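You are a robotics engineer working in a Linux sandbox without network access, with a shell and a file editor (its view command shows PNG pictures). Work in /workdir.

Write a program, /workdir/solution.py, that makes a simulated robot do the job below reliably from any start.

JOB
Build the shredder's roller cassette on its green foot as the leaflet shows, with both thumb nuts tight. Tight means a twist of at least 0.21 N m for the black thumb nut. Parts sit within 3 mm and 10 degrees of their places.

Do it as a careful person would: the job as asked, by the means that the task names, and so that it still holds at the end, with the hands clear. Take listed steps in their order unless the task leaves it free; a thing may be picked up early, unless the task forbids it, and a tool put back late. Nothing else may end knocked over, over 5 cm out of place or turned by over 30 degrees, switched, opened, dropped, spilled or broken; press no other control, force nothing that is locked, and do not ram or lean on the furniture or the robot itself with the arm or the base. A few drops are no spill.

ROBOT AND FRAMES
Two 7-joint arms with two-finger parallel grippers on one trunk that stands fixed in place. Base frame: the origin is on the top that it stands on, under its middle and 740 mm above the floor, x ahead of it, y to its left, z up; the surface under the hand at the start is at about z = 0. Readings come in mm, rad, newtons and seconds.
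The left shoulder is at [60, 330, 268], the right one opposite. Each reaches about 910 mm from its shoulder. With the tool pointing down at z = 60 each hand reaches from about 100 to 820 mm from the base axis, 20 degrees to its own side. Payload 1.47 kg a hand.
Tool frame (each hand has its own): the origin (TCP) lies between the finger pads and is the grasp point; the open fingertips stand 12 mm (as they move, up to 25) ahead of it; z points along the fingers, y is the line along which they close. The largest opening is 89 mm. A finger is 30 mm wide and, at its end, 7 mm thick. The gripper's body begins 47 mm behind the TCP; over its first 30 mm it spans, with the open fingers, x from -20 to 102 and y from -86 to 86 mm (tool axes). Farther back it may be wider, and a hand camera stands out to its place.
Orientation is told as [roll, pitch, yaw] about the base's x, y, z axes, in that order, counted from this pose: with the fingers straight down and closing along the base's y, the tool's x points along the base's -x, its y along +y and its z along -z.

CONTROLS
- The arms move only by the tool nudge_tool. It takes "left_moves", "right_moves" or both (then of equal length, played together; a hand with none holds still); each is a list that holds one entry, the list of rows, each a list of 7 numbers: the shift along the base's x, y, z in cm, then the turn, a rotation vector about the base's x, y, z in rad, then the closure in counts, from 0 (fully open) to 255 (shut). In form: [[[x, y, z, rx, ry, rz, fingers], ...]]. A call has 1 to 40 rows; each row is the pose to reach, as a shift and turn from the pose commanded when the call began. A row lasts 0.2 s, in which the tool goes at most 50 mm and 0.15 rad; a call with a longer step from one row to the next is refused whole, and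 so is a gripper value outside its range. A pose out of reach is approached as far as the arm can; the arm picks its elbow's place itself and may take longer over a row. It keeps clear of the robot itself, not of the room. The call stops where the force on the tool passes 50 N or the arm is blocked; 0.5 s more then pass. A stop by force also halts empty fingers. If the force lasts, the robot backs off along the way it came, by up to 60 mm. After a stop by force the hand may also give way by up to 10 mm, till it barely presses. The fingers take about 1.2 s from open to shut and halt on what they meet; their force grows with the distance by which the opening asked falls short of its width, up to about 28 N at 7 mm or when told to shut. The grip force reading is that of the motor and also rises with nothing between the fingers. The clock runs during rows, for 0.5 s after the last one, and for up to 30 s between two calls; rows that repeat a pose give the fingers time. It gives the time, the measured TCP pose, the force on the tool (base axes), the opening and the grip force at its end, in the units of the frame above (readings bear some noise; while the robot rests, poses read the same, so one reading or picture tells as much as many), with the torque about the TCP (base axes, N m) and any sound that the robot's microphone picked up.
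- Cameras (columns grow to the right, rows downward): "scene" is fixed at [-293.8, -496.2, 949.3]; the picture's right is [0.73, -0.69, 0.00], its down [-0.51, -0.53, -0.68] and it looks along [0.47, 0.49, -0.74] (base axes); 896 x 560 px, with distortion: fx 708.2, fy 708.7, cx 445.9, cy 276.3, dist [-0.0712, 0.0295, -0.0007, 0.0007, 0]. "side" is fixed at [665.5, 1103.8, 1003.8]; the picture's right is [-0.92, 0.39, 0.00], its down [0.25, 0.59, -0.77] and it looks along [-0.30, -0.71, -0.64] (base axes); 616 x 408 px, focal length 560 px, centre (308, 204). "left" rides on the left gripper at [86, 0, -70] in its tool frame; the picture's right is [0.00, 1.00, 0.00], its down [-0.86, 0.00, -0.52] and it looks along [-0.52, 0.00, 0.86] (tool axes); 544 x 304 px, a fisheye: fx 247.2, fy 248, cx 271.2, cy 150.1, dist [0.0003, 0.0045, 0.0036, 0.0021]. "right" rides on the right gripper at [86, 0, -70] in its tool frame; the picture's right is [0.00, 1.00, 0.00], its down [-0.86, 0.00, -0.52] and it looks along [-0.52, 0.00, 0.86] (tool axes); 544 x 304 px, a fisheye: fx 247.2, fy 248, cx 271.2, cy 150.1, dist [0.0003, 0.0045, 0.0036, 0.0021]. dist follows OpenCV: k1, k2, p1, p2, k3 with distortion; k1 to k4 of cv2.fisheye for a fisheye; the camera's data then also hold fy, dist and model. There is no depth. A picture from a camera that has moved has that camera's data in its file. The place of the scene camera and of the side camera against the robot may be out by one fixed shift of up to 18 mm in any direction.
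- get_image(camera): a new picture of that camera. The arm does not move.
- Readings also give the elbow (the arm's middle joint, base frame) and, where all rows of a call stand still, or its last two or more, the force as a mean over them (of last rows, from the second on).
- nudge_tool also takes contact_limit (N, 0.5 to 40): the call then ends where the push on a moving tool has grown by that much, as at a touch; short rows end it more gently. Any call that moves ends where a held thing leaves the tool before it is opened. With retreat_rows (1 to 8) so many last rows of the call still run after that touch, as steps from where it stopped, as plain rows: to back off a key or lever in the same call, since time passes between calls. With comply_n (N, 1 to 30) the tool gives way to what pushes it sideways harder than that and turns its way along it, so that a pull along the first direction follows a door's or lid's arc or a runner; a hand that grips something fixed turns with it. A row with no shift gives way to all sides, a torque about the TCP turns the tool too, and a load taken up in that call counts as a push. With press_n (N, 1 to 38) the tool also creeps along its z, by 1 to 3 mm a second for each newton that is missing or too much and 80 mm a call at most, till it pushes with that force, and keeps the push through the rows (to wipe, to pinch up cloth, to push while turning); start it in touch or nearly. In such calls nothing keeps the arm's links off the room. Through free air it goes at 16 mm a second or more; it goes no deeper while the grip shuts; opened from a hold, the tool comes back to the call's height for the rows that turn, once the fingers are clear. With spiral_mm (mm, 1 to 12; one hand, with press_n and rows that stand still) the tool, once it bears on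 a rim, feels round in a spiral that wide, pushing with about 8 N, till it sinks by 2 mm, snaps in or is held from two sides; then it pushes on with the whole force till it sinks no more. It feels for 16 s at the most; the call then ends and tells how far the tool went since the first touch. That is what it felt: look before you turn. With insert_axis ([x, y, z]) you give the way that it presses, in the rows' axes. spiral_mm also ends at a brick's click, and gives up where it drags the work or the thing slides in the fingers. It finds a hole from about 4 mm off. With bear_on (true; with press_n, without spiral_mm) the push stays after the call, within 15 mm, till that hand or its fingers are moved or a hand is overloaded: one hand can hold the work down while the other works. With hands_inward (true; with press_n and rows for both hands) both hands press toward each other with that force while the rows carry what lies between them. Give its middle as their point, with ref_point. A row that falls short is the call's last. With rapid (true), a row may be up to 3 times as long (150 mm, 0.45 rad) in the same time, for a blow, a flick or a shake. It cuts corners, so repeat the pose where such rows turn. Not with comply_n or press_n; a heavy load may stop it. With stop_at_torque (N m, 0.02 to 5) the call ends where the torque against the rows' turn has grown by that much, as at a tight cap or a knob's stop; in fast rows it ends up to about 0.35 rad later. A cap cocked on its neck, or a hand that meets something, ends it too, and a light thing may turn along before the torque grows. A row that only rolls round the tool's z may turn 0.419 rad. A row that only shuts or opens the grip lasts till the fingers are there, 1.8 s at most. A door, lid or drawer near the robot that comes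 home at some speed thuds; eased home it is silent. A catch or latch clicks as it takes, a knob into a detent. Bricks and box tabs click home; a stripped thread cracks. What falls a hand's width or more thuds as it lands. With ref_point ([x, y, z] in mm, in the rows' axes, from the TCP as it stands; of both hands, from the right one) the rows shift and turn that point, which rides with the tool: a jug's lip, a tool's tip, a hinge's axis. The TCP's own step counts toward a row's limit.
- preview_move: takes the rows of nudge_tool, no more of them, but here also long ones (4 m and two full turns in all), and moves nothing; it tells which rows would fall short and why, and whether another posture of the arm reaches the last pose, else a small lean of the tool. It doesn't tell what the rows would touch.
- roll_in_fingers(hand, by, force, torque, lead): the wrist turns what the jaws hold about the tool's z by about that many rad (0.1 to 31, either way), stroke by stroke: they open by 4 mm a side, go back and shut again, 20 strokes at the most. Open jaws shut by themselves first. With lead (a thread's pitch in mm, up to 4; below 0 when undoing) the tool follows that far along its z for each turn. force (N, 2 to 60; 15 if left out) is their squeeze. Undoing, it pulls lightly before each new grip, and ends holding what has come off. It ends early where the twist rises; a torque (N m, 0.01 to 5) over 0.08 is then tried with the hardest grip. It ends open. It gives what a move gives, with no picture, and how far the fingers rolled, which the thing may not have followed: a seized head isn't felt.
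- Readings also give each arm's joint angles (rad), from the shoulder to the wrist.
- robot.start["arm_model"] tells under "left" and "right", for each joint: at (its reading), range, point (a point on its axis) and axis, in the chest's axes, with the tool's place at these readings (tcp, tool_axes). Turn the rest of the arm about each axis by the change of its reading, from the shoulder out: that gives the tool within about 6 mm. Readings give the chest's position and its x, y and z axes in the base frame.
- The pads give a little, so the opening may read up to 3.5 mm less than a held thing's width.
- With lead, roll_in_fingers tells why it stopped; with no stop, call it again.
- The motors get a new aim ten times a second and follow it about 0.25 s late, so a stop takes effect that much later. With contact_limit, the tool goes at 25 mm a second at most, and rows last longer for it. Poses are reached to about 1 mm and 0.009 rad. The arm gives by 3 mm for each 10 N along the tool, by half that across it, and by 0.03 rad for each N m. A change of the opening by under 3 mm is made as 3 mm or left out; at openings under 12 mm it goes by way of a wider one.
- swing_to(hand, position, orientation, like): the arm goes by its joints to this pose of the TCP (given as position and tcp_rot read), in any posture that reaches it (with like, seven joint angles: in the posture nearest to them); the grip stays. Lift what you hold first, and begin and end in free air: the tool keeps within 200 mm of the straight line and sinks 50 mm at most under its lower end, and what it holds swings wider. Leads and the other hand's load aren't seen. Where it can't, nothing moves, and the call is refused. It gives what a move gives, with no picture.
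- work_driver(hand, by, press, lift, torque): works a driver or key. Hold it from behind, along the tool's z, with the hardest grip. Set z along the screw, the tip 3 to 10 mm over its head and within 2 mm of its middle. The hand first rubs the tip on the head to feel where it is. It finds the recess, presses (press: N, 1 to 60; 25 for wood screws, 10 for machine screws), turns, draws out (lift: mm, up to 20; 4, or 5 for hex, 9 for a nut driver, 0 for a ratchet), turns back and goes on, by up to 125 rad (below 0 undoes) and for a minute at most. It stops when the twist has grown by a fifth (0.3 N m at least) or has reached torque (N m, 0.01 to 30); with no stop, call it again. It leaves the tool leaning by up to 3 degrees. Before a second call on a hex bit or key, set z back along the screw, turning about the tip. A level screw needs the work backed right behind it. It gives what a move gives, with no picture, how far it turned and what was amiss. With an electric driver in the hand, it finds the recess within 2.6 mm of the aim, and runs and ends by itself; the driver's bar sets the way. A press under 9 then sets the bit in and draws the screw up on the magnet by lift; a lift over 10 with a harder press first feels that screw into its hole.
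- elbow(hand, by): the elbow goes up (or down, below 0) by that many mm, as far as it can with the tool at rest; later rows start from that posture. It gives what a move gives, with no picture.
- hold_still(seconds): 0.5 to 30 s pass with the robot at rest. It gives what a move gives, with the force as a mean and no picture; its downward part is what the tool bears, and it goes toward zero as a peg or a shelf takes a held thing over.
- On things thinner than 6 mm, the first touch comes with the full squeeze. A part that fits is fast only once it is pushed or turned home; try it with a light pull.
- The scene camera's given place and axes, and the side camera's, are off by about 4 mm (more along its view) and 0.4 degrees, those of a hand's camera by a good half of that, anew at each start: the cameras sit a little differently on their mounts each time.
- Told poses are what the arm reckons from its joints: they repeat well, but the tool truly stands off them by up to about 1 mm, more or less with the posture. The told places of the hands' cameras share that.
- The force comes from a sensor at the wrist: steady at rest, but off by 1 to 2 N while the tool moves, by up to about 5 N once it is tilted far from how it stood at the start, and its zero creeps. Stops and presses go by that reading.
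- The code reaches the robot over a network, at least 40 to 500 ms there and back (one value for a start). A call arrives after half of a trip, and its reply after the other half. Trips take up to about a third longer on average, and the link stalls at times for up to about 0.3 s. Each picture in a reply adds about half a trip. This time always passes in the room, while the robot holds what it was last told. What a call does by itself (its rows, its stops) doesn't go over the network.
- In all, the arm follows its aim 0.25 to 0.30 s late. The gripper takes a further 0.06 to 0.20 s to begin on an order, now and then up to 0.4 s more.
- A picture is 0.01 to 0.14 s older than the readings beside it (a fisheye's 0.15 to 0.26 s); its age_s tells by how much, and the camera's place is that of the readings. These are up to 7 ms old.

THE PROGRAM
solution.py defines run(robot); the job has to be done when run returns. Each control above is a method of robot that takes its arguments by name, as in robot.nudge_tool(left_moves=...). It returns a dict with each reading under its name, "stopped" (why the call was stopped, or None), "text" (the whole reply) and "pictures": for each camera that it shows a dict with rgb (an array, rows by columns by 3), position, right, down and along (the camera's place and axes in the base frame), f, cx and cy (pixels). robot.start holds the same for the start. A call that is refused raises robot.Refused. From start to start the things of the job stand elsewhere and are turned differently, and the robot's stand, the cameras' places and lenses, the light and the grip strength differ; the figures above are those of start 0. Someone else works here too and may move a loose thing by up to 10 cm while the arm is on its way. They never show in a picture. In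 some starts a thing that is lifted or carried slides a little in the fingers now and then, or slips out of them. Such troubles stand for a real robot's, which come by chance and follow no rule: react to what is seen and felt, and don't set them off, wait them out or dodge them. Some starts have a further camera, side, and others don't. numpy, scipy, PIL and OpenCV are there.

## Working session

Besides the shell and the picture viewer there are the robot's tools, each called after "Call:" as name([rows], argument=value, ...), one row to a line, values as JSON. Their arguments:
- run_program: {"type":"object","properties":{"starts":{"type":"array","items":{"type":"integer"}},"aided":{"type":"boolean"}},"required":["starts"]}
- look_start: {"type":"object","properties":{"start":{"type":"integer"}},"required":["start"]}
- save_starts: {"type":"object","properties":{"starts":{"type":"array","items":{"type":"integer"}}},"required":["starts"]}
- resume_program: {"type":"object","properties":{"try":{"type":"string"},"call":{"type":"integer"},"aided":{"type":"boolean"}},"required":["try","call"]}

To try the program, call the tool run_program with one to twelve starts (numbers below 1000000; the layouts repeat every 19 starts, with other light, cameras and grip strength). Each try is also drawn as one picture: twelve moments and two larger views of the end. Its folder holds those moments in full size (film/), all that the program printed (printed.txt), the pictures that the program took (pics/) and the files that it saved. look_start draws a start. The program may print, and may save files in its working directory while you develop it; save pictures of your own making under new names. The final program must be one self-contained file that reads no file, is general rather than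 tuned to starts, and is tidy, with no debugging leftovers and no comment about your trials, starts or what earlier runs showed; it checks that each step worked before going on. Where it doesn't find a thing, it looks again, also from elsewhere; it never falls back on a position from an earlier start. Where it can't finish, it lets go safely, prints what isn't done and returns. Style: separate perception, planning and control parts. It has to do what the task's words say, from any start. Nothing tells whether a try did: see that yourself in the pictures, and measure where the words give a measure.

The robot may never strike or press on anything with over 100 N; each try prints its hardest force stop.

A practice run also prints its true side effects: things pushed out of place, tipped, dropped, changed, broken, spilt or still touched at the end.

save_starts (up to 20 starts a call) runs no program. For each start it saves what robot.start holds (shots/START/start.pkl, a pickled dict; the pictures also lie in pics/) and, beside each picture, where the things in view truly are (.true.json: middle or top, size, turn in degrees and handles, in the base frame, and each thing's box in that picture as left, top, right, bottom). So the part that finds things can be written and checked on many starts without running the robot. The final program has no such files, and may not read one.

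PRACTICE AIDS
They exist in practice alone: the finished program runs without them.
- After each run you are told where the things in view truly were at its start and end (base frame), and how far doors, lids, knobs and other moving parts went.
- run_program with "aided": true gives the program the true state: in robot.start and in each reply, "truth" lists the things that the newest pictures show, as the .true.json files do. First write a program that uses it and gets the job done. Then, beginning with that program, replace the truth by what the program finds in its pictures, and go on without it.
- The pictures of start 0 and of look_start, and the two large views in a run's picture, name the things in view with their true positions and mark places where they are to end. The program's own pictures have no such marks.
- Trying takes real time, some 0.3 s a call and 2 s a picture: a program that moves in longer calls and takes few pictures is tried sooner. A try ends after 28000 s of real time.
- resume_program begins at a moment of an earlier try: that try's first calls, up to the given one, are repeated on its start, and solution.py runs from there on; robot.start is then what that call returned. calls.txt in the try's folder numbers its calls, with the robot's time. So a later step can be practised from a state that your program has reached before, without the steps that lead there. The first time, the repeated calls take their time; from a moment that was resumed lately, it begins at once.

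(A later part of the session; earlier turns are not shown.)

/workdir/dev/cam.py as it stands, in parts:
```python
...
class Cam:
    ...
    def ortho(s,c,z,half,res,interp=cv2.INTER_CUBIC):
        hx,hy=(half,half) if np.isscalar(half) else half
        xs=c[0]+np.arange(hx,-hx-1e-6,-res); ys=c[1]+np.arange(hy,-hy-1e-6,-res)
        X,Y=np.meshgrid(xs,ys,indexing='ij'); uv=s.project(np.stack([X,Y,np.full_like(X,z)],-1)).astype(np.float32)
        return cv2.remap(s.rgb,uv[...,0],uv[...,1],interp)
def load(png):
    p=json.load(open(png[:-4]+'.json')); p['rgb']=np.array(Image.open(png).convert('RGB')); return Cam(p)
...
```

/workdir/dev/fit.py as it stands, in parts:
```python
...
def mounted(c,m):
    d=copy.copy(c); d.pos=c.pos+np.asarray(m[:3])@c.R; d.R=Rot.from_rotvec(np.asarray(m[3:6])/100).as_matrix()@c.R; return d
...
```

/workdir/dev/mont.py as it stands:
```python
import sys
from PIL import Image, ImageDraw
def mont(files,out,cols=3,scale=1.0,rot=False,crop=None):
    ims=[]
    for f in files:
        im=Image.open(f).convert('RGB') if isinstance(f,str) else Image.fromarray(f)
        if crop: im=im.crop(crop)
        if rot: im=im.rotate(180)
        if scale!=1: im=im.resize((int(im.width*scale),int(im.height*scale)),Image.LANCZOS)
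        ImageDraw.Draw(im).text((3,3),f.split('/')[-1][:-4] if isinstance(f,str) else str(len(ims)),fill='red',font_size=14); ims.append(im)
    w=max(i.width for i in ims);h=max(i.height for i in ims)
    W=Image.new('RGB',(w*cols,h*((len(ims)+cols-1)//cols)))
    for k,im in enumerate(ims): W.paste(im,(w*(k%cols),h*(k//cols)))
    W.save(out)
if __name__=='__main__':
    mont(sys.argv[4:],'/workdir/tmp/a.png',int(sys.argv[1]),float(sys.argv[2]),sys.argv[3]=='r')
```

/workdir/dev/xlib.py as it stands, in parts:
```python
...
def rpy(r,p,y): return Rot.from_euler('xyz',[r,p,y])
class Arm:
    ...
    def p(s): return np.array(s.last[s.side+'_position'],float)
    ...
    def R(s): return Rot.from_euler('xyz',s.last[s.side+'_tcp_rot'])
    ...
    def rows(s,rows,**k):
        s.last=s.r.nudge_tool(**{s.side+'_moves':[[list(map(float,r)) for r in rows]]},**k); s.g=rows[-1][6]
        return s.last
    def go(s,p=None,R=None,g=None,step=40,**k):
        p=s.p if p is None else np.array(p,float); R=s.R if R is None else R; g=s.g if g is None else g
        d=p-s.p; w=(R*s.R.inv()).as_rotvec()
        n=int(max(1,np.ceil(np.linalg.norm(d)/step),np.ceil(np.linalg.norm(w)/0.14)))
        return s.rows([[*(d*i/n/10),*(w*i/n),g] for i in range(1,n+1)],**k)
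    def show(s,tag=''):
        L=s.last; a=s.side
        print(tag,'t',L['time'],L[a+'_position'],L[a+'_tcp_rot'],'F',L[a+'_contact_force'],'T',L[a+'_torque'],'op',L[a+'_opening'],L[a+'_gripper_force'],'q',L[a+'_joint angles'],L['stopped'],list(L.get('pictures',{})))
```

View /workdir/tmp/a.png

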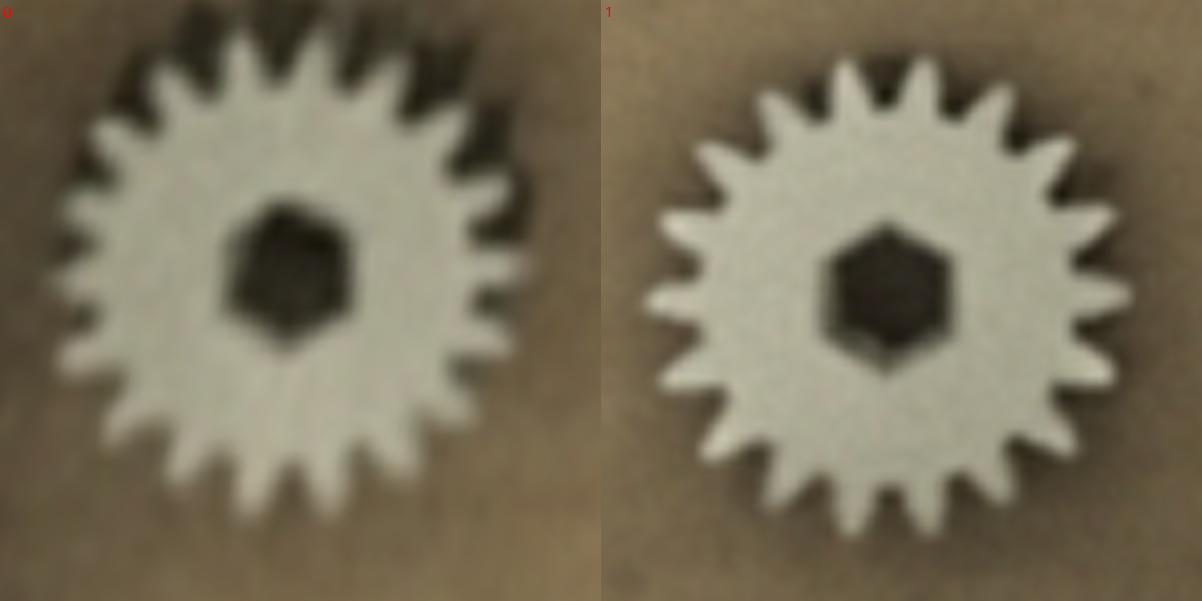

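```bash
cd /workdir
cat > dev/x3.py <<'E'
def run(robot):
    L=Arm(robot,'left'); Rr=Arm(robot,'right')
    Rr.go([250,-520,350],rpy(0,0,-1.2))
    L.last=Rr.last
    def pic(): L.rows([[0,0,0,0,0,0,L.g]]); robot.get_image(camera='left')
    L.go([410,0,200],rpy(0,0,0))
    for y in (22,-22):
        L.go([392,y,115]); pic()
    L.go([392,0,170]); L.go([268,0,170],rpy(0,0,1.6)); L.go([268,0,170],rpy(0,0,3.1))
    for y in (22,-22):
        L.go([268,y,115]); pic()
    L.go([268,0,170]); 
    L.go([221,192,170],rpy(0,0,np.radians(91)),g=70)
    L.go([221,192,70]); pic()
    L.go([221,192,25],step=15); L.show('down'); pic()
    L.rows([[0,0,0,0,0,0,140]]); L.show('grip'); pic()
    L.go([221,192,165],step=25); L.show('up'); pic()
    L.go([329.7,22.8,165],rpy(0,0,np.radians(90)),step=25); L.show('over'); pic()
    L.go([329.7,22.8,146]); L.show('over'); pic()
    for z in (135,125,120,116,112,105,90,78):
        L.go([329.7,22.8,z],step=2,contact_limit=4); L.show('z%d'%z)
        if L.last['stopped']: break
    pic()
E
cat dev/xlib.py dev/x3.py > solution.py
```

```text
(no output)
```

Call:
run_program(starts=[0], aided=true)

```text
start 0: the program ran to its end; ended at 50 s after 44 calls; force stops 0; side effects: hw gear is still touched; picture: runs/004_start0/film.png
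truly, at the start (base frame, mm): cream gear middle [85.0, 229.0, 6.0], turned -28.0 degrees; cream gear middle [221.0, 192.0, 6.0], turned 31.0 degrees; black gear cover middle [328.0, -205.0, 4.0], turned 63.0 degrees; ribbed steel ring middle [348.0, 259.0, 6.0], turned 106.0 degrees; blue spacer middle [406.0, -399.0, 6.0], turned 70.0 degrees; ribbed steel ring middle [490.0, 148.0, 6.0], turned -27.0 degrees; blue spacer middle [209.0, 62.0, 6.0], turned 166.0 degrees; ribbed steel ring middle [386.0, 449.0, 6.0], turned 128.0 degrees; blue spacer middle [498.0, -25.0, 6.0], turned 37.0 degrees; ribbed steel ring middle [318.0, 161.0, 6.0], turned 164.0 degrees; blue spacer middle [395.0, -346.0, 6.0], turned -3.0 degrees; ribbed steel ring middle [590.0, 297.0, 6.0], turned -157.0 degrees; blue spacer middle [184.0, -322.0, 6.0], turned -58.0 degrees; green end plate middle [555.0, -322.0, 5.0], turned -67.0 degrees; bronze bush middle [248.0, 8.0, 9.0], turned 155.0 degrees; bronze bush middle [503.0, 242.0, 9.0], turned 34.0 degrees
truly, at the end (base frame, mm): cream gear middle [85.0, 229.0, 6.0], turned -28.0 degrees; cream gear middle [330.0, 23.0, 98.0], turned 30.0 degrees; black gear cover middle [328.0, -205.0, 4.0], turned 63.0 degrees; ribbed steel ring middle [348.0, 259.0, 6.0], turned 106.0 degrees; blue spacer middle [406.0, -399.0, 6.0], turned 70.0 degrees; ribbed steel ring middle [490.0, 148.0, 6.0], turned -27.0 degrees; blue spacer middle [209.0, 62.0, 6.0], turned 166.0 degrees; ribbed steel ring middle [386.0, 449.0, 6.0], turned 128.0 degrees; blue spacer middle [498.0, -25.0, 6.0], turned 37.0 degrees; ribbed steel ring middle [318.0, 161.0, 6.0], turned 164.0 degrees; blue spacer middle [395.0, -346.0, 6.0], turned -3.0 degrees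; ribbed steel ring middle [590.0, 297.0, 6.0], turned -157.0 degrees; blue spacer middle [184.0, -322.0, 6.0], turned -58.0 degrees; green end plate middle [555.0, -322.0, 5.0], turned -67.0 degrees; bronze bush middle [248.0, 8.0, 9.0], turned 155.0 degrees; bronze bush middle [503.0, 242.0, 9.0], turned 34.0 degrees
down t 28.4 [221.8, 191.7, 25.2] [-0.005, -0.005, 1.595] F [0.1, 0.2, 0.2] T [-0.04, 0.01, 0.01] op 64.8 0.1 q [0.719, -0.405, -0.014, 3.15, -0.033, 0.396, -0.812] None []
grip t 31.5 [221.6, 191.9, 25.2] [-0.005, -0.003, 1.593] F [-0.2, 0.3, 0.0] T [-0.03, -0.03, 0.01] op 47.9 27.4 q [0.719, -0.407, -0.016, 3.15, -0.033, 0.396, -0.813] None []
up t 34.6 [220.1, 191.9, 164.7] [-0.005, -0.005, 1.595] F [-0.2, 0.3, -0.1] T [-0.06, -0.03, 0.0] op 47.9 27.5 q [0.73, -0.956, -0.01, 2.944, -0.017, 1.152, -0.817] None []
over t 38.2 [329.5, 22.2, 165.1] [0.002, 0.002, 1.569] F [-0.2, 0.3, -0.5] T [-0.07, -0.04, 0.0] op 47.9 27.5 q [0.777, -0.12, 0.073, 2.367, 0.014, 0.895, -0.733] None []
over t 40.2 [329.8, 23.8, 145.2] [0.002, 0.002, 1.569] F [-0.2, 0.3, -1.0] T [-0.03, -0.03, 0.0] op 47.9 27.8 q [0.773, -0.091, 0.073, 2.396, 0.012, 0.834, -0.735] None []
z135 t 43.2 [330.3, 22.6, 134.8] [0.002, 0.002, 1.569] F [0.0, 0.2, -0.4] T [-0.05, -0.01, 0.01] op 47.9 27.2 q [0.773, -0.066, 0.075, 2.405, 0.01, 0.801, -0.731] None []
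z125 t 44.9 [329.9, 23.0, 125.6] [0.0, 0.003, 1.569] F [0.0, -0.1, -0.1] T [-0.04, -0.01, 0.0] op 47.9 28.0 q [0.771, -0.051, 0.077, 2.419, 0.009, 0.771, -0.73] None []
z120 t 46.2 [329.7, 22.5, 119.5] [0.0, 0.003, 1.569] F [0.0, 0.1, -0.2] T [-0.02, 0.0, 0.01] op 47.9 27.4 q [0.771, -0.038, 0.079, 2.424, 0.009, 0.752, -0.728] None []
z116 t 47.3 [329.5, 22.1, 116.5] [0.0, 0.003, 1.569] F [0.1, -0.3, 0.7] T [-0.08, 0.02, 0.01] op 47.9 27.5 q [0.771, -0.031, 0.079, 2.428, 0.009, 0.742, -0.728] None []
z112 t 48.7 [329.4, 22.1, 114.6] [-0.002, 0.007, 1.569] F [0.9, -1.5, -1.0] T [-0.01, -0.03, 0.02] op 47.9 27.6 q [0.771, -0.03, 0.08, 2.433, 0.009, 0.731, -0.73] stopped in row 3 (left hand): the force on the tool changed by as much as was asked; the commanded pose now lies on the row's line, as far along as the tool got []
```

```bash
cd /workdir; d=$(ls -d runs/* | tail -1); echo $d; sed 's/ q \[[^]]*\]//' $d/printed.txt | cut -c1-230; python3 dev/mont.py 3 1.1 r $(ls $d/pics/*left.png | tail -n +2); tail -3 $d/calls.txt
```

```text
runs/004_start0
down t 28.4 [221.8, 191.7, 25.2] [-0.005, -0.005, 1.595] F [0.1, 0.2, 0.2] T [-0.04, 0.01, 0.01] op 64.8 0.1 None []
grip t 31.5 [221.6, 191.9, 25.2] [-0.005, -0.003, 1.593] F [-0.2, 0.3, 0.0] T [-0.03, -0.03, 0.01] op 47.9 27.4 None []
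up t 34.6 [220.1, 191.9, 164.7] [-0.005, -0.005, 1.595] F [-0.2, 0.3, -0.1] T [-0.06, -0.03, 0.0] op 47.9 27.5 None []
over t 38.2 [329.5, 22.2, 165.1] [0.002, 0.002, 1.569] F [-0.2, 0.3, -0.5] T [-0.07, -0.04, 0.0] op 47.9 27.5 None []
over t 40.2 [329.8, 23.8, 145.2] [0.002, 0.002, 1.569] F [-0.2, 0.3, -1.0] T [-0.03, -0.03, 0.0] op 47.9 27.8 None []
z135 t 43.2 [330.3, 22.6, 134.8] [0.002, 0.002, 1.569] F [0.0, 0.2, -0.4] T [-0.05, -0.01, 0.01] op 47.9 27.2 None []
z125 t 44.9 [329.9, 23.0, 125.6] [0.0, 0.003, 1.569] F [0.0, -0.1, -0.1] T [-0.04, -0.01, 0.0] op 47.9 28.0 None []
z120 t 46.2 [329.7, 22.5, 119.5] [0.0, 0.003, 1.569] F [0.0, 0.1, -0.2] T [-0.02, 0.0, 0.01] op 47.9 27.4 None []
z116 t 47.3 [329.5, 22.1, 116.5] [0.0, 0.003, 1.569] F [0.1, -0.3, 0.7] T [-0.08, 0.02, 0.01] op 47.9 27.5 None []
z112 t 48.7 [329.4, 22.1, 114.6] [-0.002, 0.007, 1.569] F [0.9, -1.5, -1.0] T [-0.01, -0.03, 0.02] op 47.9 27.6 stopped in row 3 (left hand): the force on the tool changed by as much as was asked; the commanded pose now lies on th
42 48.7 s nudge_tool
43 49.6 s nudge_tool
44 49.8 s get_image
```

View /workdir/tmp/a.png

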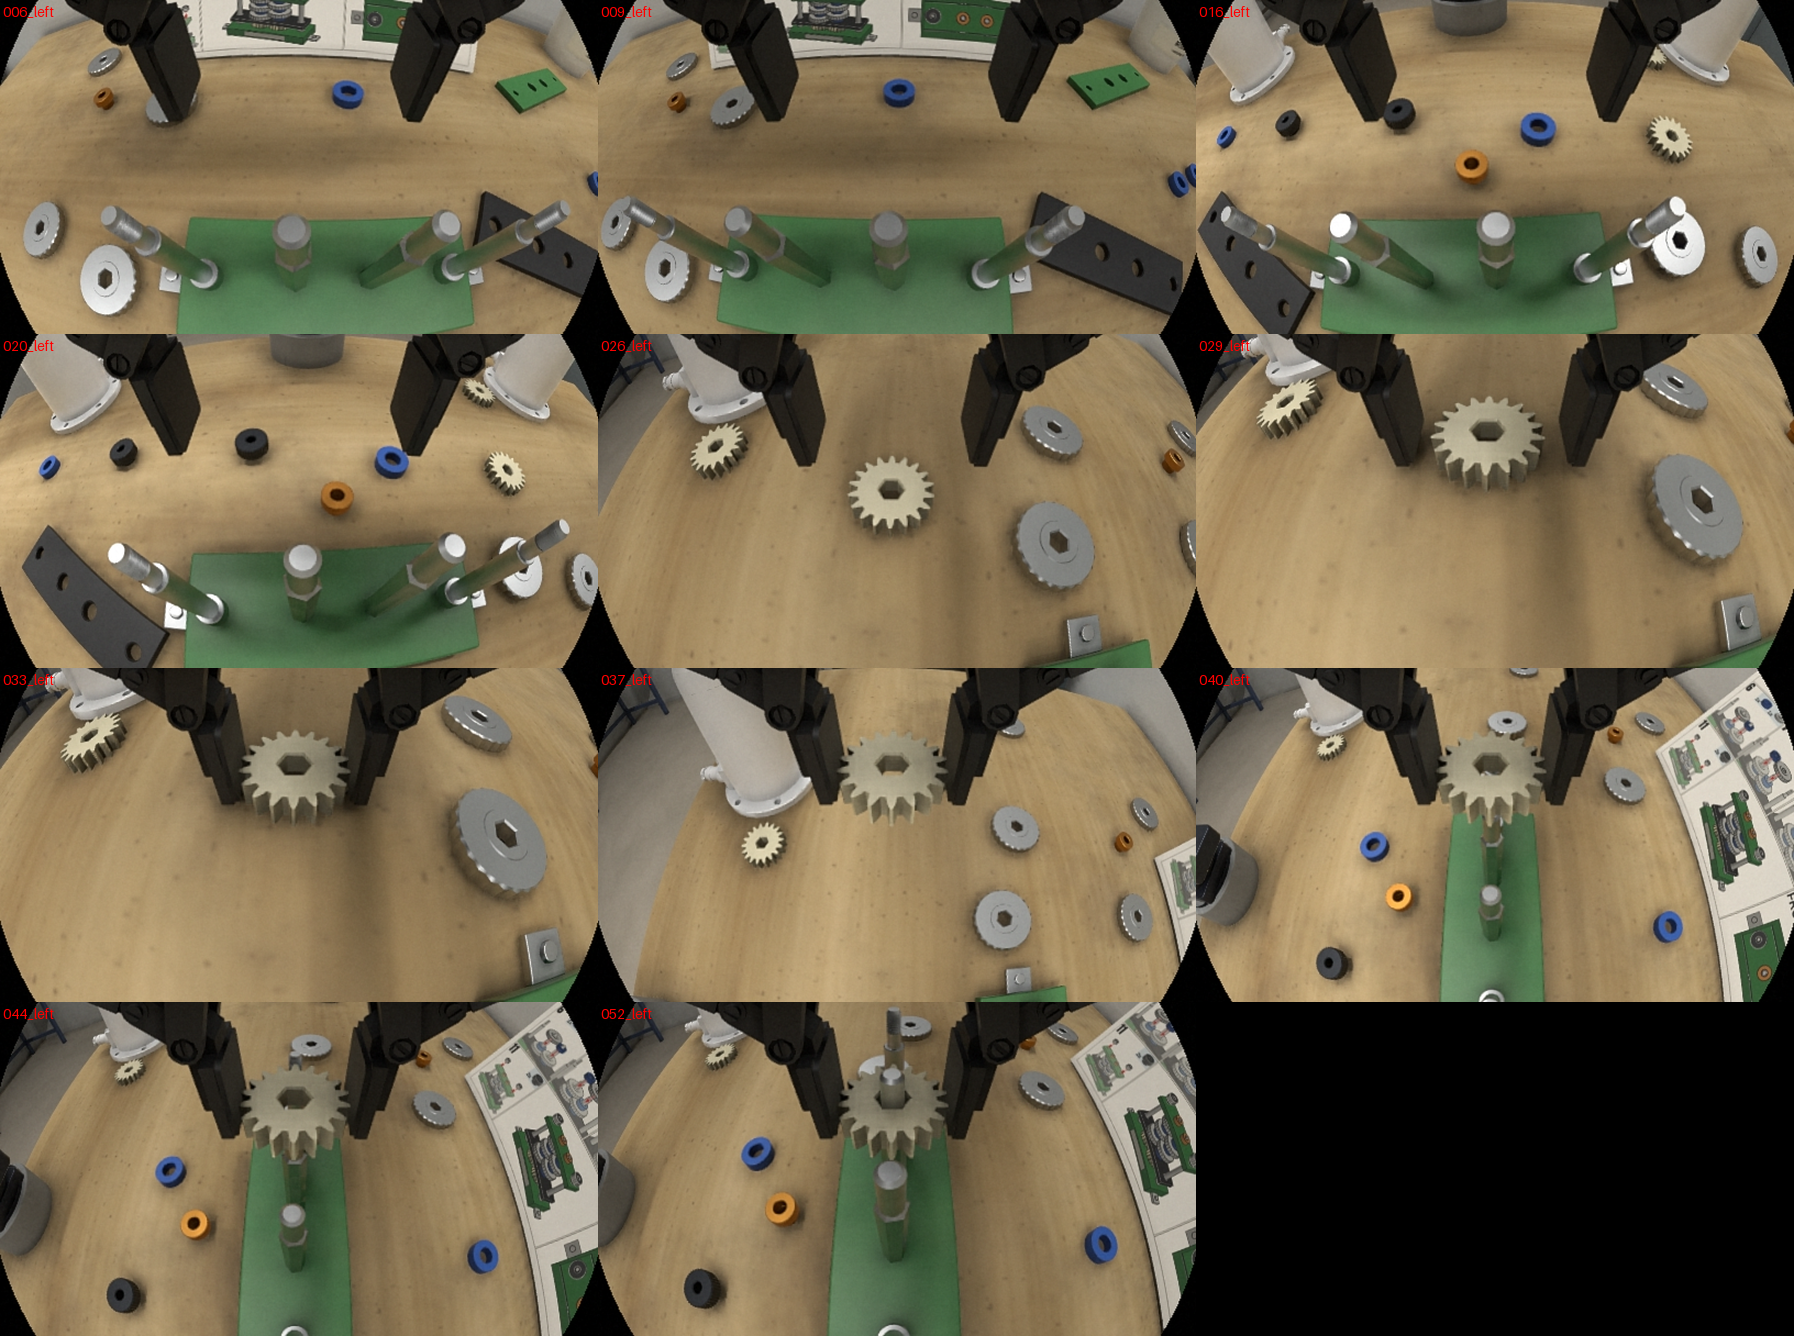

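```bash
cd /workdir/dev; python3 -c "
from fit import *
from mont import mont
m=[-2.56,0.52,2.1,-0.1,-0.32,0.51]
ims=[]
for k,y in ((6,22.8),(16,22.8),(9,-21.2),(20,-21.2)):
    c=mounted(load('../runs/004_start0/pics/%03d_left.png'%k),m)
    im=c.ortho((329.7,y),94,11,0.05); im=np.clip(im*1.6,0,255).astype(np.uint8)
    for a in range(6): 
        t=np.radians(60*a); cv2.circle(im,(int(220-138.6*np.sin(t)),int(220-138.6*np.cos(t))),3,(255,0,0),-1)
    ims.append(im)
mont(ims,'../tmp/a.png',4)
mont(['../runs/004_start0/pics/%03d_left.png'%k for k in (33,44,52)],'../tmp/b.png',3,4,True,(200,150,350,304))
"
```

```text
(no output)
```

View /workdir/tmp/a.png

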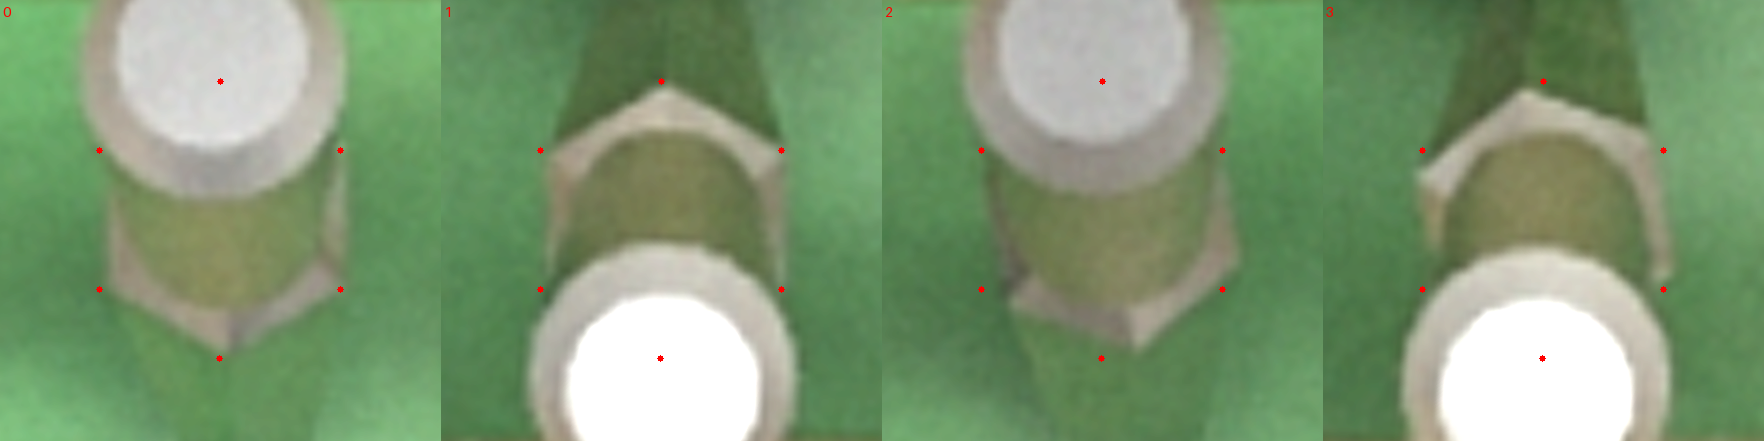

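View /workdir/tmp/b.png

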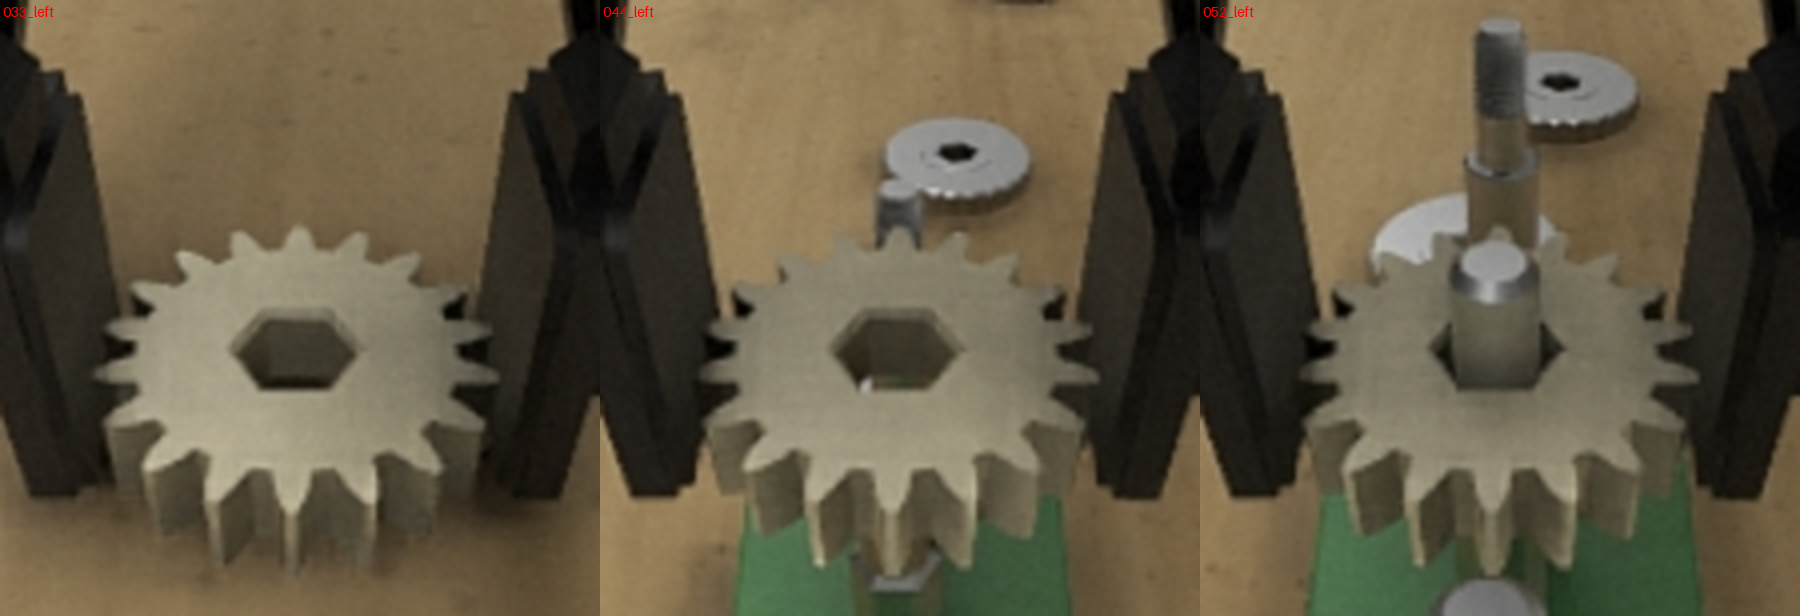

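```bash
cd /workdir; for k in 033 037 044 052; do cut -c1-150 runs/004_start0/pics/${k}_left.json; echo; done
cat > dev/x4.py <<'E'
def tr(r,name='gear'):
    print('   truth',[(t['centre'],t['yaw'],t['tilt']) for t in r.get('truth',[]) if abs(t['centre'][0]-330)<30 and abs(t['centre'][1])<100])
def run(robot):
    L=Arm(robot,'left'); L.g=140
    L.last=robot.hold_still(seconds=0.5); L.show(); tr(L.last)
    for i in range(3):
        L.rows([[0,0,-0.2*k,0,0,0,140] for k in range(1,7)],contact_limit=10); L.show('push'); tr(L.last)
    L.go([*L.p[:2],76],step=3,contact_limit=10); L.show('push'); tr(L.last)
    robot.get_image(camera='left')
    L.rows([[0,0,0,0,0,0,95]]); L.show('open'); print(L.last['text'][-200:]); tr(robot.get_image(camera='left'))
    L.go([*L.p[:2],170]); tr(robot.get_image(camera='left'))
    Rr=Arm(robot,'right')
    L.go([250,520,350],rpy(0,0,1.57)); Rr.last=L.last
    Rr.go([330,0,300],rpy(0,0,-1.2)); Rr.show()
    p0=Rr.p
    for yaw in range(-178,-30,30):
        for xy in ([85,229],):
            w=Rot.from_euler('z',np.radians(yaw))*Rr.R.inv()
            r=robot.preview_move(right_moves=[[[(xy[0]-p0[0])/10,(xy[1]-p0[1])/10,(z-p0[2])/10,*w.as_rotvec(),70] for z in (300,200,100,25)]]); print(yaw,r['text'])
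E
cat dev/xlib.py dev/x4.py > solution.py
```

```text
{"position": [223.4, 106.1, 94.7], "right": [-0.9997, -0.0239, -0.0054], "down": [-0.0232, 0.8534, 0.5209], "along": [-0.0078, 0.5208, -0.8536], "f": 

{"position": [222.3, 106.1, 234.5], "right": [-0.9997, -0.0244, -0.0064], "down": [-0.0242, 0.8528, 0.5216], "along": [-0.0073, 0.5215, -0.8531], "f":

{"position": [330.2, -61.3, 215.9], "right": [-1.0, 0.001, -0.0002], "down": [0.0008, 0.8573, 0.5147], "along": [0.0007, 0.5147, -0.8573], "f": 247.2,

{"position": [329.6, -62.6, 187.1], "right": [-1.0, 0.0023, 0.0035], "down": [0.0038, 0.858, 0.5135], "along": [-0.0018, 0.5135, -0.858], "f": 247.2, 
```

Call:
resume_program(try="runs/004_start0", call=44, aided=true)

```text
start 0: the program ran to its end; ended at 71 s after 17 calls; force stops 0; side effects: none; picture: runs/005_start0/film.png
truly, at the start (base frame, mm): cream gear middle [85.0, 229.0, 6.0], turned -28.0 degrees; cream gear middle [221.0, 192.0, 6.0], turned 31.0 degrees; black gear cover middle [328.0, -205.0, 4.0], turned 63.0 degrees; ribbed steel ring middle [348.0, 259.0, 6.0], turned 106.0 degrees; blue spacer middle [406.0, -399.0, 6.0], turned 70.0 degrees; ribbed steel ring middle [490.0, 148.0, 6.0], turned -27.0 degrees; blue spacer middle [209.0, 62.0, 6.0], turned 166.0 degrees; ribbed steel ring middle [386.0, 449.0, 6.0], turned 128.0 degrees; blue spacer middle [498.0, -25.0, 6.0], turned 37.0 degrees; ribbed steel ring middle [318.0, 161.0, 6.0], turned 164.0 degrees; blue spacer middle [395.0, -346.0, 6.0], turned -3.0 degrees; ribbed steel ring middle [590.0, 297.0, 6.0], turned -157.0 degrees; blue spacer middle [184.0, -322.0, 6.0], turned -58.0 degrees; green end plate middle [555.0, -322.0, 5.0], turned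 -67.0 degrees; bronze bush middle [248.0, 8.0, 9.0], turned 155.0 degrees; bronze bush middle [503.0, 242.0, 9.0], turned 34.0 degrees
truly, at the end (base frame, mm): cream gear middle [85.0, 229.0, 6.0], turned -28.0 degrees; cream gear middle [330.0, 22.0, 24.0], turned 30.0 degrees; black gear cover middle [328.0, -205.0, 4.0], turned 63.0 degrees; ribbed steel ring middle [348.0, 259.0, 6.0], turned 106.0 degrees; blue spacer middle [406.0, -399.0, 6.0], turned 70.0 degrees; ribbed steel ring middle [490.0, 148.0, 6.0], turned -27.0 degrees; blue spacer middle [209.0, 62.0, 6.0], turned 166.0 degrees; ribbed steel ring middle [386.0, 449.0, 6.0], turned 128.0 degrees; blue spacer middle [498.0, -25.0, 6.0], turned 37.0 degrees; ribbed steel ring middle [318.0, 161.0, 6.0], turned 164.0 degrees; blue spacer middle [395.0, -346.0, 6.0], turned -3.0 degrees; ribbed steel ring middle [590.0, 297.0, 6.0], turned -157.0 degrees; blue spacer middle [184.0, -322.0, 6.0], turned -58.0 degrees; green end plate middle [555.0, -322.0, 5.0], turned -67.0 degrees; bronze bush middle [248.0, 8.0, 9.0], turned 155.0 degrees; bronze bush middle [503.0, 242.0, 9.0], turned 34.0 degrees
[0.003, 0.006, 1.569] F [-0.3, -2.6, 0.8] T [-0.06, -0.05, 0.0] op 47.9 27.4 q [0.77, -0.031, 0.079, 2.426, 0.012, 0.745, -0.733] None []
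   truth [([330.0, 23.0, 98.0], 30.0, 1)]
push t 52.9 [329.4, 21.9, 104.3] [0.003, 0.005, 1.567] F [0.1, -3.5, 1.1] T [-0.12, 0.0, 0.02] op 47.9 27.8 q [0.77, -0.002, 0.08, 2.436, 0.01, 0.707, -0.731] None []
   truth [([330.0, 22.0, 85.0], 30.0, 1)]
push t 54.8 [329.6, 21.9, 92.2] [0.003, 0.005, 1.567] F [0.1, -3.5, 0.8] T [-0.07, 0.01, 0.02] op 47.9 27.8 q [0.768, 0.026, 0.082, 2.447, 0.007, 0.668, -0.73] None []
   truth [([330.0, 22.0, 73.0], 30.0, 1)]
push t 56.7 [329.7, 22.2, 80.2] [0.003, 0.003, 1.567] F [-0.1, -3.1, 1.1] T [-0.08, 0.0, 0.01] op 47.9 27.5 q [0.766, 0.056, 0.084, 2.456, 0.002, 0.63, -0.726] None []
   truth [([330.0, 22.0, 61.0], 30.0, 1)]
push t 57.8 [329.6, 21.9, 76.4] [0.003, 0.003, 1.567] F [-0.1, -3.3, 0.8] T [-0.08, 0.0, 0.01] op 47.9 27.3 q [0.766, 0.066, 0.084, 2.457, 0.0, 0.618, -0.726] None []
   truth [([330.0, 22.0, 57.0], 30.0, 1)]
open t 59.3 [329.5, 23.2, 75.1] [0.003, 0.003, 1.567] F [-0.1, 0.5, -0.2] T [-0.08, -0.02, 0.01] op 55.9 0.1 q [0.764, 0.065, 0.082, 2.463, 0.0, 0.614, -0.728] None []
right_elbow: [-129.0, -503.0, 421.0]
left joints allow a turn about the tool's z of: [2.269, -3.665]
chest position: [-0.0, -0.1, 268.2]
chest axes: [[1.0, 0.0, 0.0], [0.0, 1.0, 0.0], [0.0, 0.0, 1.0]]
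   truth [([330.0, 22.0, 24.0], 30.0, 0)]
   truth [([330.0, 22.0, 24.0], 30.0, 0)]
 t 69.7 [330.0, -0.8, 299.9] [-0.002, 0.0, -1.199] F [0.2, 0.4, 0.3] T [-0.07, 0.03, 0.01] op 88.7 0.1 q [0.939, -0.18, -0.051, 2.026, -0.007, 1.295, -1.052] None []
-178 right hand would fall short: row 1, 2, 3, 4 (row 1: the arm would meet the other arm; short by 41.0 mm and 0.227 rad; no clear posture reaches the last pose from here)
-148 right hand would fall short: row 1, 2, 3, 4 (row 1: the arm would meet the other arm; short by 43.0 mm and 0.175 rad; no clear posture reaches the last pose from here)
-118 right hand would fall short: row 1, 2, 3, 4 (row 1: the arm would meet the other arm; short by 43.0 mm and 0.105 rad; no clear posture reaches the last pose from here)
-88 right hand would fall short: row 1, 2, 3, 4 (row 1: the arm would meet the other arm; short by 39.0 mm and 0.035 rad; no clear posture reaches the last pose from here)
-58 right hand would fall short: row 1, 2, 3, 4 (row 1: the arm would meet the other arm; short by 17.0 mm and 0.017 rad; no clear posture reaches the last pose from here)
```

```bash
cd /workdir; d=$(ls -d runs/* | tail -1); echo $d; sed 's/ q \[[^]]*\]//' $d/printed.txt | cut -c1-330; python3 dev/mont.py 3 1.1 r $(ls $d/pics/*left.png | tail -n 3); tail -3 $d/calls.txt
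```

```text
runs/005_start0
 t 51.0 [329.3, 22.4, 116.7] [0.003, 0.006, 1.569] F [-0.3, -2.6, 0.8] T [-0.06, -0.05, 0.0] op 47.9 27.4 None []
   truth [([330.0, 23.0, 98.0], 30.0, 1)]
push t 52.9 [329.4, 21.9, 104.3] [0.003, 0.005, 1.567] F [0.1, -3.5, 1.1] T [-0.12, 0.0, 0.02] op 47.9 27.8 None []
   truth [([330.0, 22.0, 85.0], 30.0, 1)]
push t 54.8 [329.6, 21.9, 92.2] [0.003, 0.005, 1.567] F [0.1, -3.5, 0.8] T [-0.07, 0.01, 0.02] op 47.9 27.8 None []
   truth [([330.0, 22.0, 73.0], 30.0, 1)]
push t 56.7 [329.7, 22.2, 80.2] [0.003, 0.003, 1.567] F [-0.1, -3.1, 1.1] T [-0.08, 0.0, 0.01] op 47.9 27.5 None []
   truth [([330.0, 22.0, 61.0], 30.0, 1)]
push t 57.8 [329.6, 21.9, 76.4] [0.003, 0.003, 1.567] F [-0.1, -3.3, 0.8] T [-0.08, 0.0, 0.01] op 47.9 27.3 None []
   truth [([330.0, 22.0, 57.0], 30.0, 1)]
open t 59.3 [329.5, 23.2, 75.1] [0.003, 0.003, 1.567] F [-0.1, 0.5, -0.2] T [-0.08, -0.02, 0.01] op 55.9 0.1 None []
right_elbow: [-129.0, -503.0, 421.0]
left joints allow a turn about the tool's z of: [2.269, -3.665]
chest position: [-0.0, -0.1, 268.2]
chest axes: [[1.0, 0.0, 0.0], [0.0, 1.0, 0.0], [0.0, 0.0, 1.0]]
   truth [([330.0, 22.0, 24.0], 30.0, 0)]
   truth [([330.0, 22.0, 24.0], 30.0, 0)]
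 t 69.7 [330.0, -0.8, 299.9] [-0.002, 0.0, -1.199] F [0.2, 0.4, 0.3] T [-0.07, 0.03, 0.01] op 88.7 0.1 None []
-178 right hand would fall short: row 1, 2, 3, 4 (row 1: the arm would meet the other arm; short by 41.0 mm and 0.227 rad; no clear posture reaches the last pose from here)
-148 right hand would fall short: row 1, 2, 3, 4 (row 1: the arm would meet the other arm; short by 43.0 mm and 0.175 rad; no clear posture reaches the last pose from here)
-118 right hand would fall short: row 1, 2, 3, 4 (row 1: the arm would meet the other arm; short by 43.0 mm and 0.105 rad; no clear posture reaches the last pose from here)
-88 right hand would fall short: row 1, 2, 3, 4 (row 1: the arm would meet the other arm; short by 39.0 mm and 0.035 rad; no clear posture reaches the last pose from here)
-58 right hand would fall short: row 1, 2, 3, 4 (row 1: the arm would meet the other arm; short by 17.0 mm and 0.017 rad; no clear posture reaches the last pose from here)
59 70.1 s preview_move
60 70.3 s preview_move
61 70.5 s preview_move
```

View /workdir/tmp/a.png

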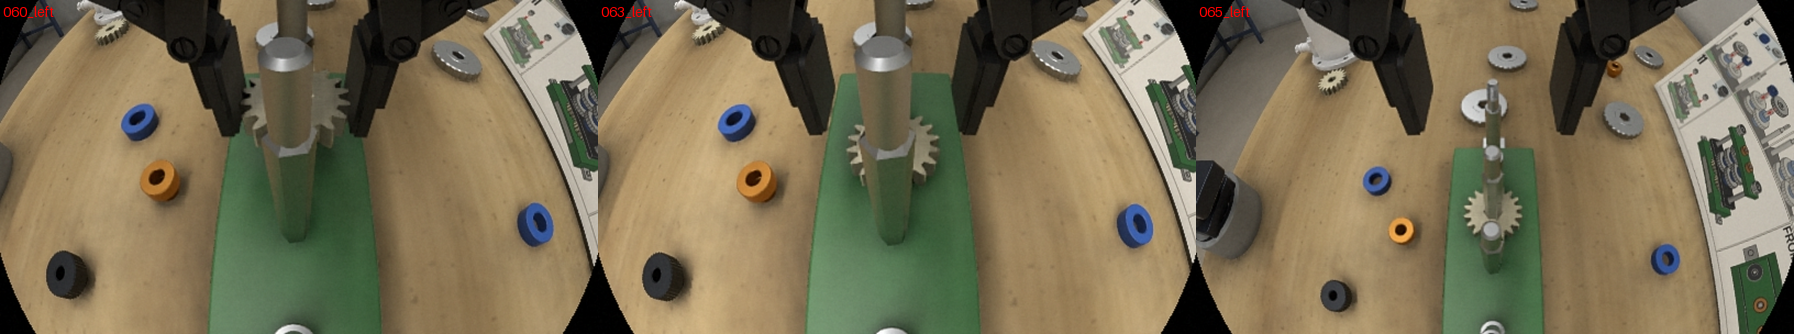

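```bash
cd /workdir
cat > dev/x5.py <<'E'
import re
def run(robot):
    L=Arm(robot,'left'); Rr=Arm(robot,'right')
    Rr.go([250,-560,350],rpy(0,0,-1.2)); L.last=Rr.last
    B=np.array([60,330.])
    def short(t):
        t=t.replace('left hand would fall short: ','').replace('no clear posture reaches the last pose from here','NOPOST').replace('the arm would meet','meets').replace(' rad about the base axes','')
        return t[:230]
    for psi in (-70,10,55):
        a=np.radians(psi); u=np.array([np.cos(a),np.sin(a)]); t=np.array([-u[1],u[0],0])
        L.go([*(B+330*u),260],rpy(0,0,a+np.pi/2)); L.go([*(B+280*u),200],rpy(0,0,a+np.pi),g=60); L.show()
        p0=L.p
        for r in (190,150,125,100):
            for tilt in (0,15,25,32):
                R=Rot.from_rotvec(t*np.radians(tilt))*L.R; w=(R*L.R.inv()).as_rotvec(); z=(R.apply([0,0,1]))
                P=np.array([*(B+r*u),25])
                res=robot.preview_move(left_moves=[[[*((P+z*h-p0)/10),*w,60] for h in (60,0)]])
                print(psi,r,tilt,short(res['text']))
                if 'short' not in res['text']: break
        L.go([*(B+330*u),260])
E
cat dev/xlib.py dev/x5.py > solution.py
```

```text
(no output)
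```

Call:
run_program(starts=[0], aided=true)

```text
start 0: the program ran to its end; ended at 28 s after 34 calls; force stops 0; side effects: none; picture: runs/006_start0/film.png
truly, at the start (base frame, mm): cream gear middle [85.0, 229.0, 6.0], turned -28.0 degrees; cream gear middle [221.0, 192.0, 6.0], turned 31.0 degrees; black gear cover middle [328.0, -205.0, 4.0], turned 63.0 degrees; ribbed steel ring middle [348.0, 259.0, 6.0], turned 106.0 degrees; blue spacer middle [406.0, -399.0, 6.0], turned 70.0 degrees; ribbed steel ring middle [490.0, 148.0, 6.0], turned -27.0 degrees; blue spacer middle [209.0, 62.0, 6.0], turned 166.0 degrees; ribbed steel ring middle [386.0, 449.0, 6.0], turned 128.0 degrees; blue spacer middle [498.0, -25.0, 6.0], turned 37.0 degrees; ribbed steel ring middle [318.0, 161.0, 6.0], turned 164.0 degrees; blue spacer middle [395.0, -346.0, 6.0], turned -3.0 degrees; ribbed steel ring middle [590.0, 297.0, 6.0], turned -157.0 degrees; blue spacer middle [184.0, -322.0, 6.0], turned -58.0 degrees; green end plate middle [555.0, -322.0, 5.0], turned -67.0 degrees; bronze bush middle [248.0, 8.0, 9.0], turned 155.0 degrees; bronze bush middle [503.0, 242.0, 9.0], turned 34.0 degrees
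truly, at the end (base frame, mm): cream gear middle [85.0, 229.0, 6.0], turned -28.0 degrees; cream gear middle [221.0, 192.0, 6.0], turned 31.0 degrees; black gear cover middle [328.0, -205.0, 4.0], turned 63.0 degrees; ribbed steel ring middle [348.0, 259.0, 6.0], turned 106.0 degrees; blue spacer middle [406.0, -399.0, 6.0], turned 70.0 degrees; ribbed steel ring middle [490.0, 148.0, 6.0], turned -27.0 degrees; blue spacer middle [209.0, 62.0, 6.0], turned 166.0 degrees; ribbed steel ring middle [386.0, 449.0, 6.0], turned 128.0 degrees; blue spacer middle [498.0, -25.0, 6.0], turned 37.0 degrees; ribbed steel ring middle [318.0, 161.0, 6.0], turned 164.0 degrees; blue spacer middle [395.0, -346.0, 6.0], turned -3.0 degrees; ribbed steel ring middle [590.0, 297.0, 6.0], turned -157.0 degrees; blue spacer middle [184.0, -322.0, 6.0], turned -58.0 degrees; green end plate middle [555.0, -322.0, 5.0], turned -67.0 degrees; bronze bush middle [248.0, 8.0, 9.0], turned 155.0 degrees; bronze bush middle [503.0, 242.0, 9.0], turned 34.0 degrees
s at the shoulder); short by 61.0 mm and 0.0 rad; another posture of the arm reaches the last pose)
-70 150 15 every row is in reach
-70 125 0 row 1, 2 (row 1: joint 2, 4 at its end (1 is at the shoulder); short by 24.0 mm and 0.0 rad; another posture of the arm reaches the last pose)
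-70 125 15 every row is in reach
-70 100 0 row 1, 2 (row 1: joint 2, 4 at its end (1 is at the shoulder); short by 43.0 mm and 0.0 rad; NOPOST; it does with the tool turned by [0.227, 0.471, 0.0])
-70 100 15 row 2 (row 2: joint 2, 4 at its end (1 is at the shoulder); short by 13.0 mm and 0.0 rad; another posture of the arm reaches the last pose)
-70 100 25 every row is in reach
 t 17.9 [336.0, 379.1, 200.0] [-0.002, 0.003, -2.967] F [-0.3, 0.2, -0.1] T [-0.02, -0.04, 0.01] op 68.0 0.0 q [-0.265, -0.658, 0.082, 2.695, 0.056, 1.1, -0.051] None []
10 190 0 every row is in reach
10 150 0 row 2 (row 2: joint 2, 4 at its end (1 is at the shoulder); short by 61.0 mm and 0.0 rad; another posture of the arm reaches the last pose)
10 150 15 every row is in reach
10 125 0 row 1, 2 (row 1: joint 2, 4 at its end (1 is at the shoulder); short by 22.0 mm and 0.0 rad; NOPOST; it does with the tool turned by [-0.209, 0.157, 0.0])
10 125 15 every row is in reach
10 100 0 row 1, 2 (row 1: joint 2, 4 at its end (1 is at the shoulder); short by 42.0 mm and 0.0 rad; NOPOST; it does with the tool turned by [-0.436, 0.297, 0.0])
10 100 15 row 2 (row 2: meets the robot's body; short by 24.0 mm and 0.0 rad; NOPOST; it does with the tool turned by [-0.209, 0.157, 0.052])
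10 100 25 every row is in reach
 t 25.4 [220.8, 559.1, 199.1] [-0.007, -0.003, -2.182] F [-0.1, 0.0, 0.2] T [0.0, 0.0, 0.0] op 68.0 0.0 q [-0.714, -0.667, -0.218, 2.691, -0.157, 1.114, 0.143] None []
55 190 0 every row is in reach
55 150 0 row 2 (row 2: joint 2, 4 at its end (1 is at the shoulder); short by 57.0 mm and 0.0 rad; another posture of the arm reaches the last pose)
55 150 15 every row is in reach
55 125 0 row 1, 2 (row 1: joint 2, 4 at its end (1 is at the shoulder); short by 19.0 mm and 0.0 rad; NOPOST; it does with the tool turned by [-0.157, -0.209, 0.0])
55 125 15 every row is in reach
55 100 0 row 1, 2 (row 1: joint 2, 4 at its end (1 is at the shoulder); short by 39.0 mm and 0.0 rad; NOPOST; it does with the tool turned by [-0.524, -0.087, 0.0])
55 100 15 row 2 (row 2: meets the robot's body; short by 11.0 mm and 0.0 rad; NOPOST; it does with the tool turned by [-0.262, -0.035, 0.052])
55 100 25 every row is in reach
```

```bash
cd /workdir; d=$(ls -d runs/* | tail -1); echo $d; cat $d/printed.txt | cut -c1-330 | head -24
```

```text
runs/006_start0
 t 8.0 [157.0, 66.3, 200.4] [0.0, 0.005, 1.922] F [-0.3, 0.2, 0.0] T [-0.02, -0.04, 0.01] op 68.0 0.1 q [0.461, -0.833, 0.656, 2.667, 0.501, 1.229, -0.459] None []
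-70 190 0 every row is in reach
-70 150 0 row 2 (row 2: joint 2, 4 at its end (1 is at the shoulder); short by 61.0 mm and 0.0 rad; another posture of the arm reaches the last pose)
-70 150 15 every row is in reach
-70 125 0 row 1, 2 (row 1: joint 2, 4 at its end (1 is at the shoulder); short by 24.0 mm and 0.0 rad; another posture of the arm reaches the last pose)
-70 125 15 every row is in reach
-70 100 0 row 1, 2 (row 1: joint 2, 4 at its end (1 is at the shoulder); short by 43.0 mm and 0.0 rad; NOPOST; it does with the tool turned by [0.227, 0.471, 0.0])
-70 100 15 row 2 (row 2: joint 2, 4 at its end (1 is at the shoulder); short by 13.0 mm and 0.0 rad; another posture of the arm reaches the last pose)
-70 100 25 every row is in reach
 t 17.9 [336.0, 379.1, 200.0] [-0.002, 0.003, -2.967] F [-0.3, 0.2, -0.1] T [-0.02, -0.04, 0.01] op 68.0 0.0 q [-0.265, -0.658, 0.082, 2.695, 0.056, 1.1, -0.051] None []
10 190 0 every row is in reach
10 150 0 row 2 (row 2: joint 2, 4 at its end (1 is at the shoulder); short by 61.0 mm and 0.0 rad; another posture of the arm reaches the last pose)
10 150 15 every row is in reach
10 125 0 row 1, 2 (row 1: joint 2, 4 at its end (1 is at the shoulder); short by 22.0 mm and 0.0 rad; NOPOST; it does with the tool turned by [-0.209, 0.157, 0.0])
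10 125 15 every row is in reach
10 100 0 row 1, 2 (row 1: joint 2, 4 at its end (1 is at the shoulder); short by 42.0 mm and 0.0 rad; NOPOST; it does with the tool turned by [-0.436, 0.297, 0.0])
10 100 15 row 2 (row 2: meets the robot's body; short by 24.0 mm and 0.0 rad; NOPOST; it does with the tool turned by [-0.209, 0.157, 0.052])
10 100 25 every row is in reach
 t 25.4 [220.8, 559.1, 199.1] [-0.007, -0.003, -2.182] F [-0.1, 0.0, 0.2] T [0.0, 0.0, 0.0] op 68.0 0.0 q [-0.714, -0.667, -0.218, 2.691, -0.157, 1.114, 0.143] None []
55 190 0 every row is in reach
55 150 0 row 2 (row 2: joint 2, 4 at its end (1 is at the shoulder); short by 57.0 mm and 0.0 rad; another posture of the arm reaches the last pose)
55 150 15 every row is in reach
55 125 0 row 1, 2 (row 1: joint 2, 4 at its end (1 is at the shoulder); short by 19.0 mm and 0.0 rad; NOPOST; it does with the tool turned by [-0.157, -0.209, 0.0])
55 125 15 every row is in reach
```

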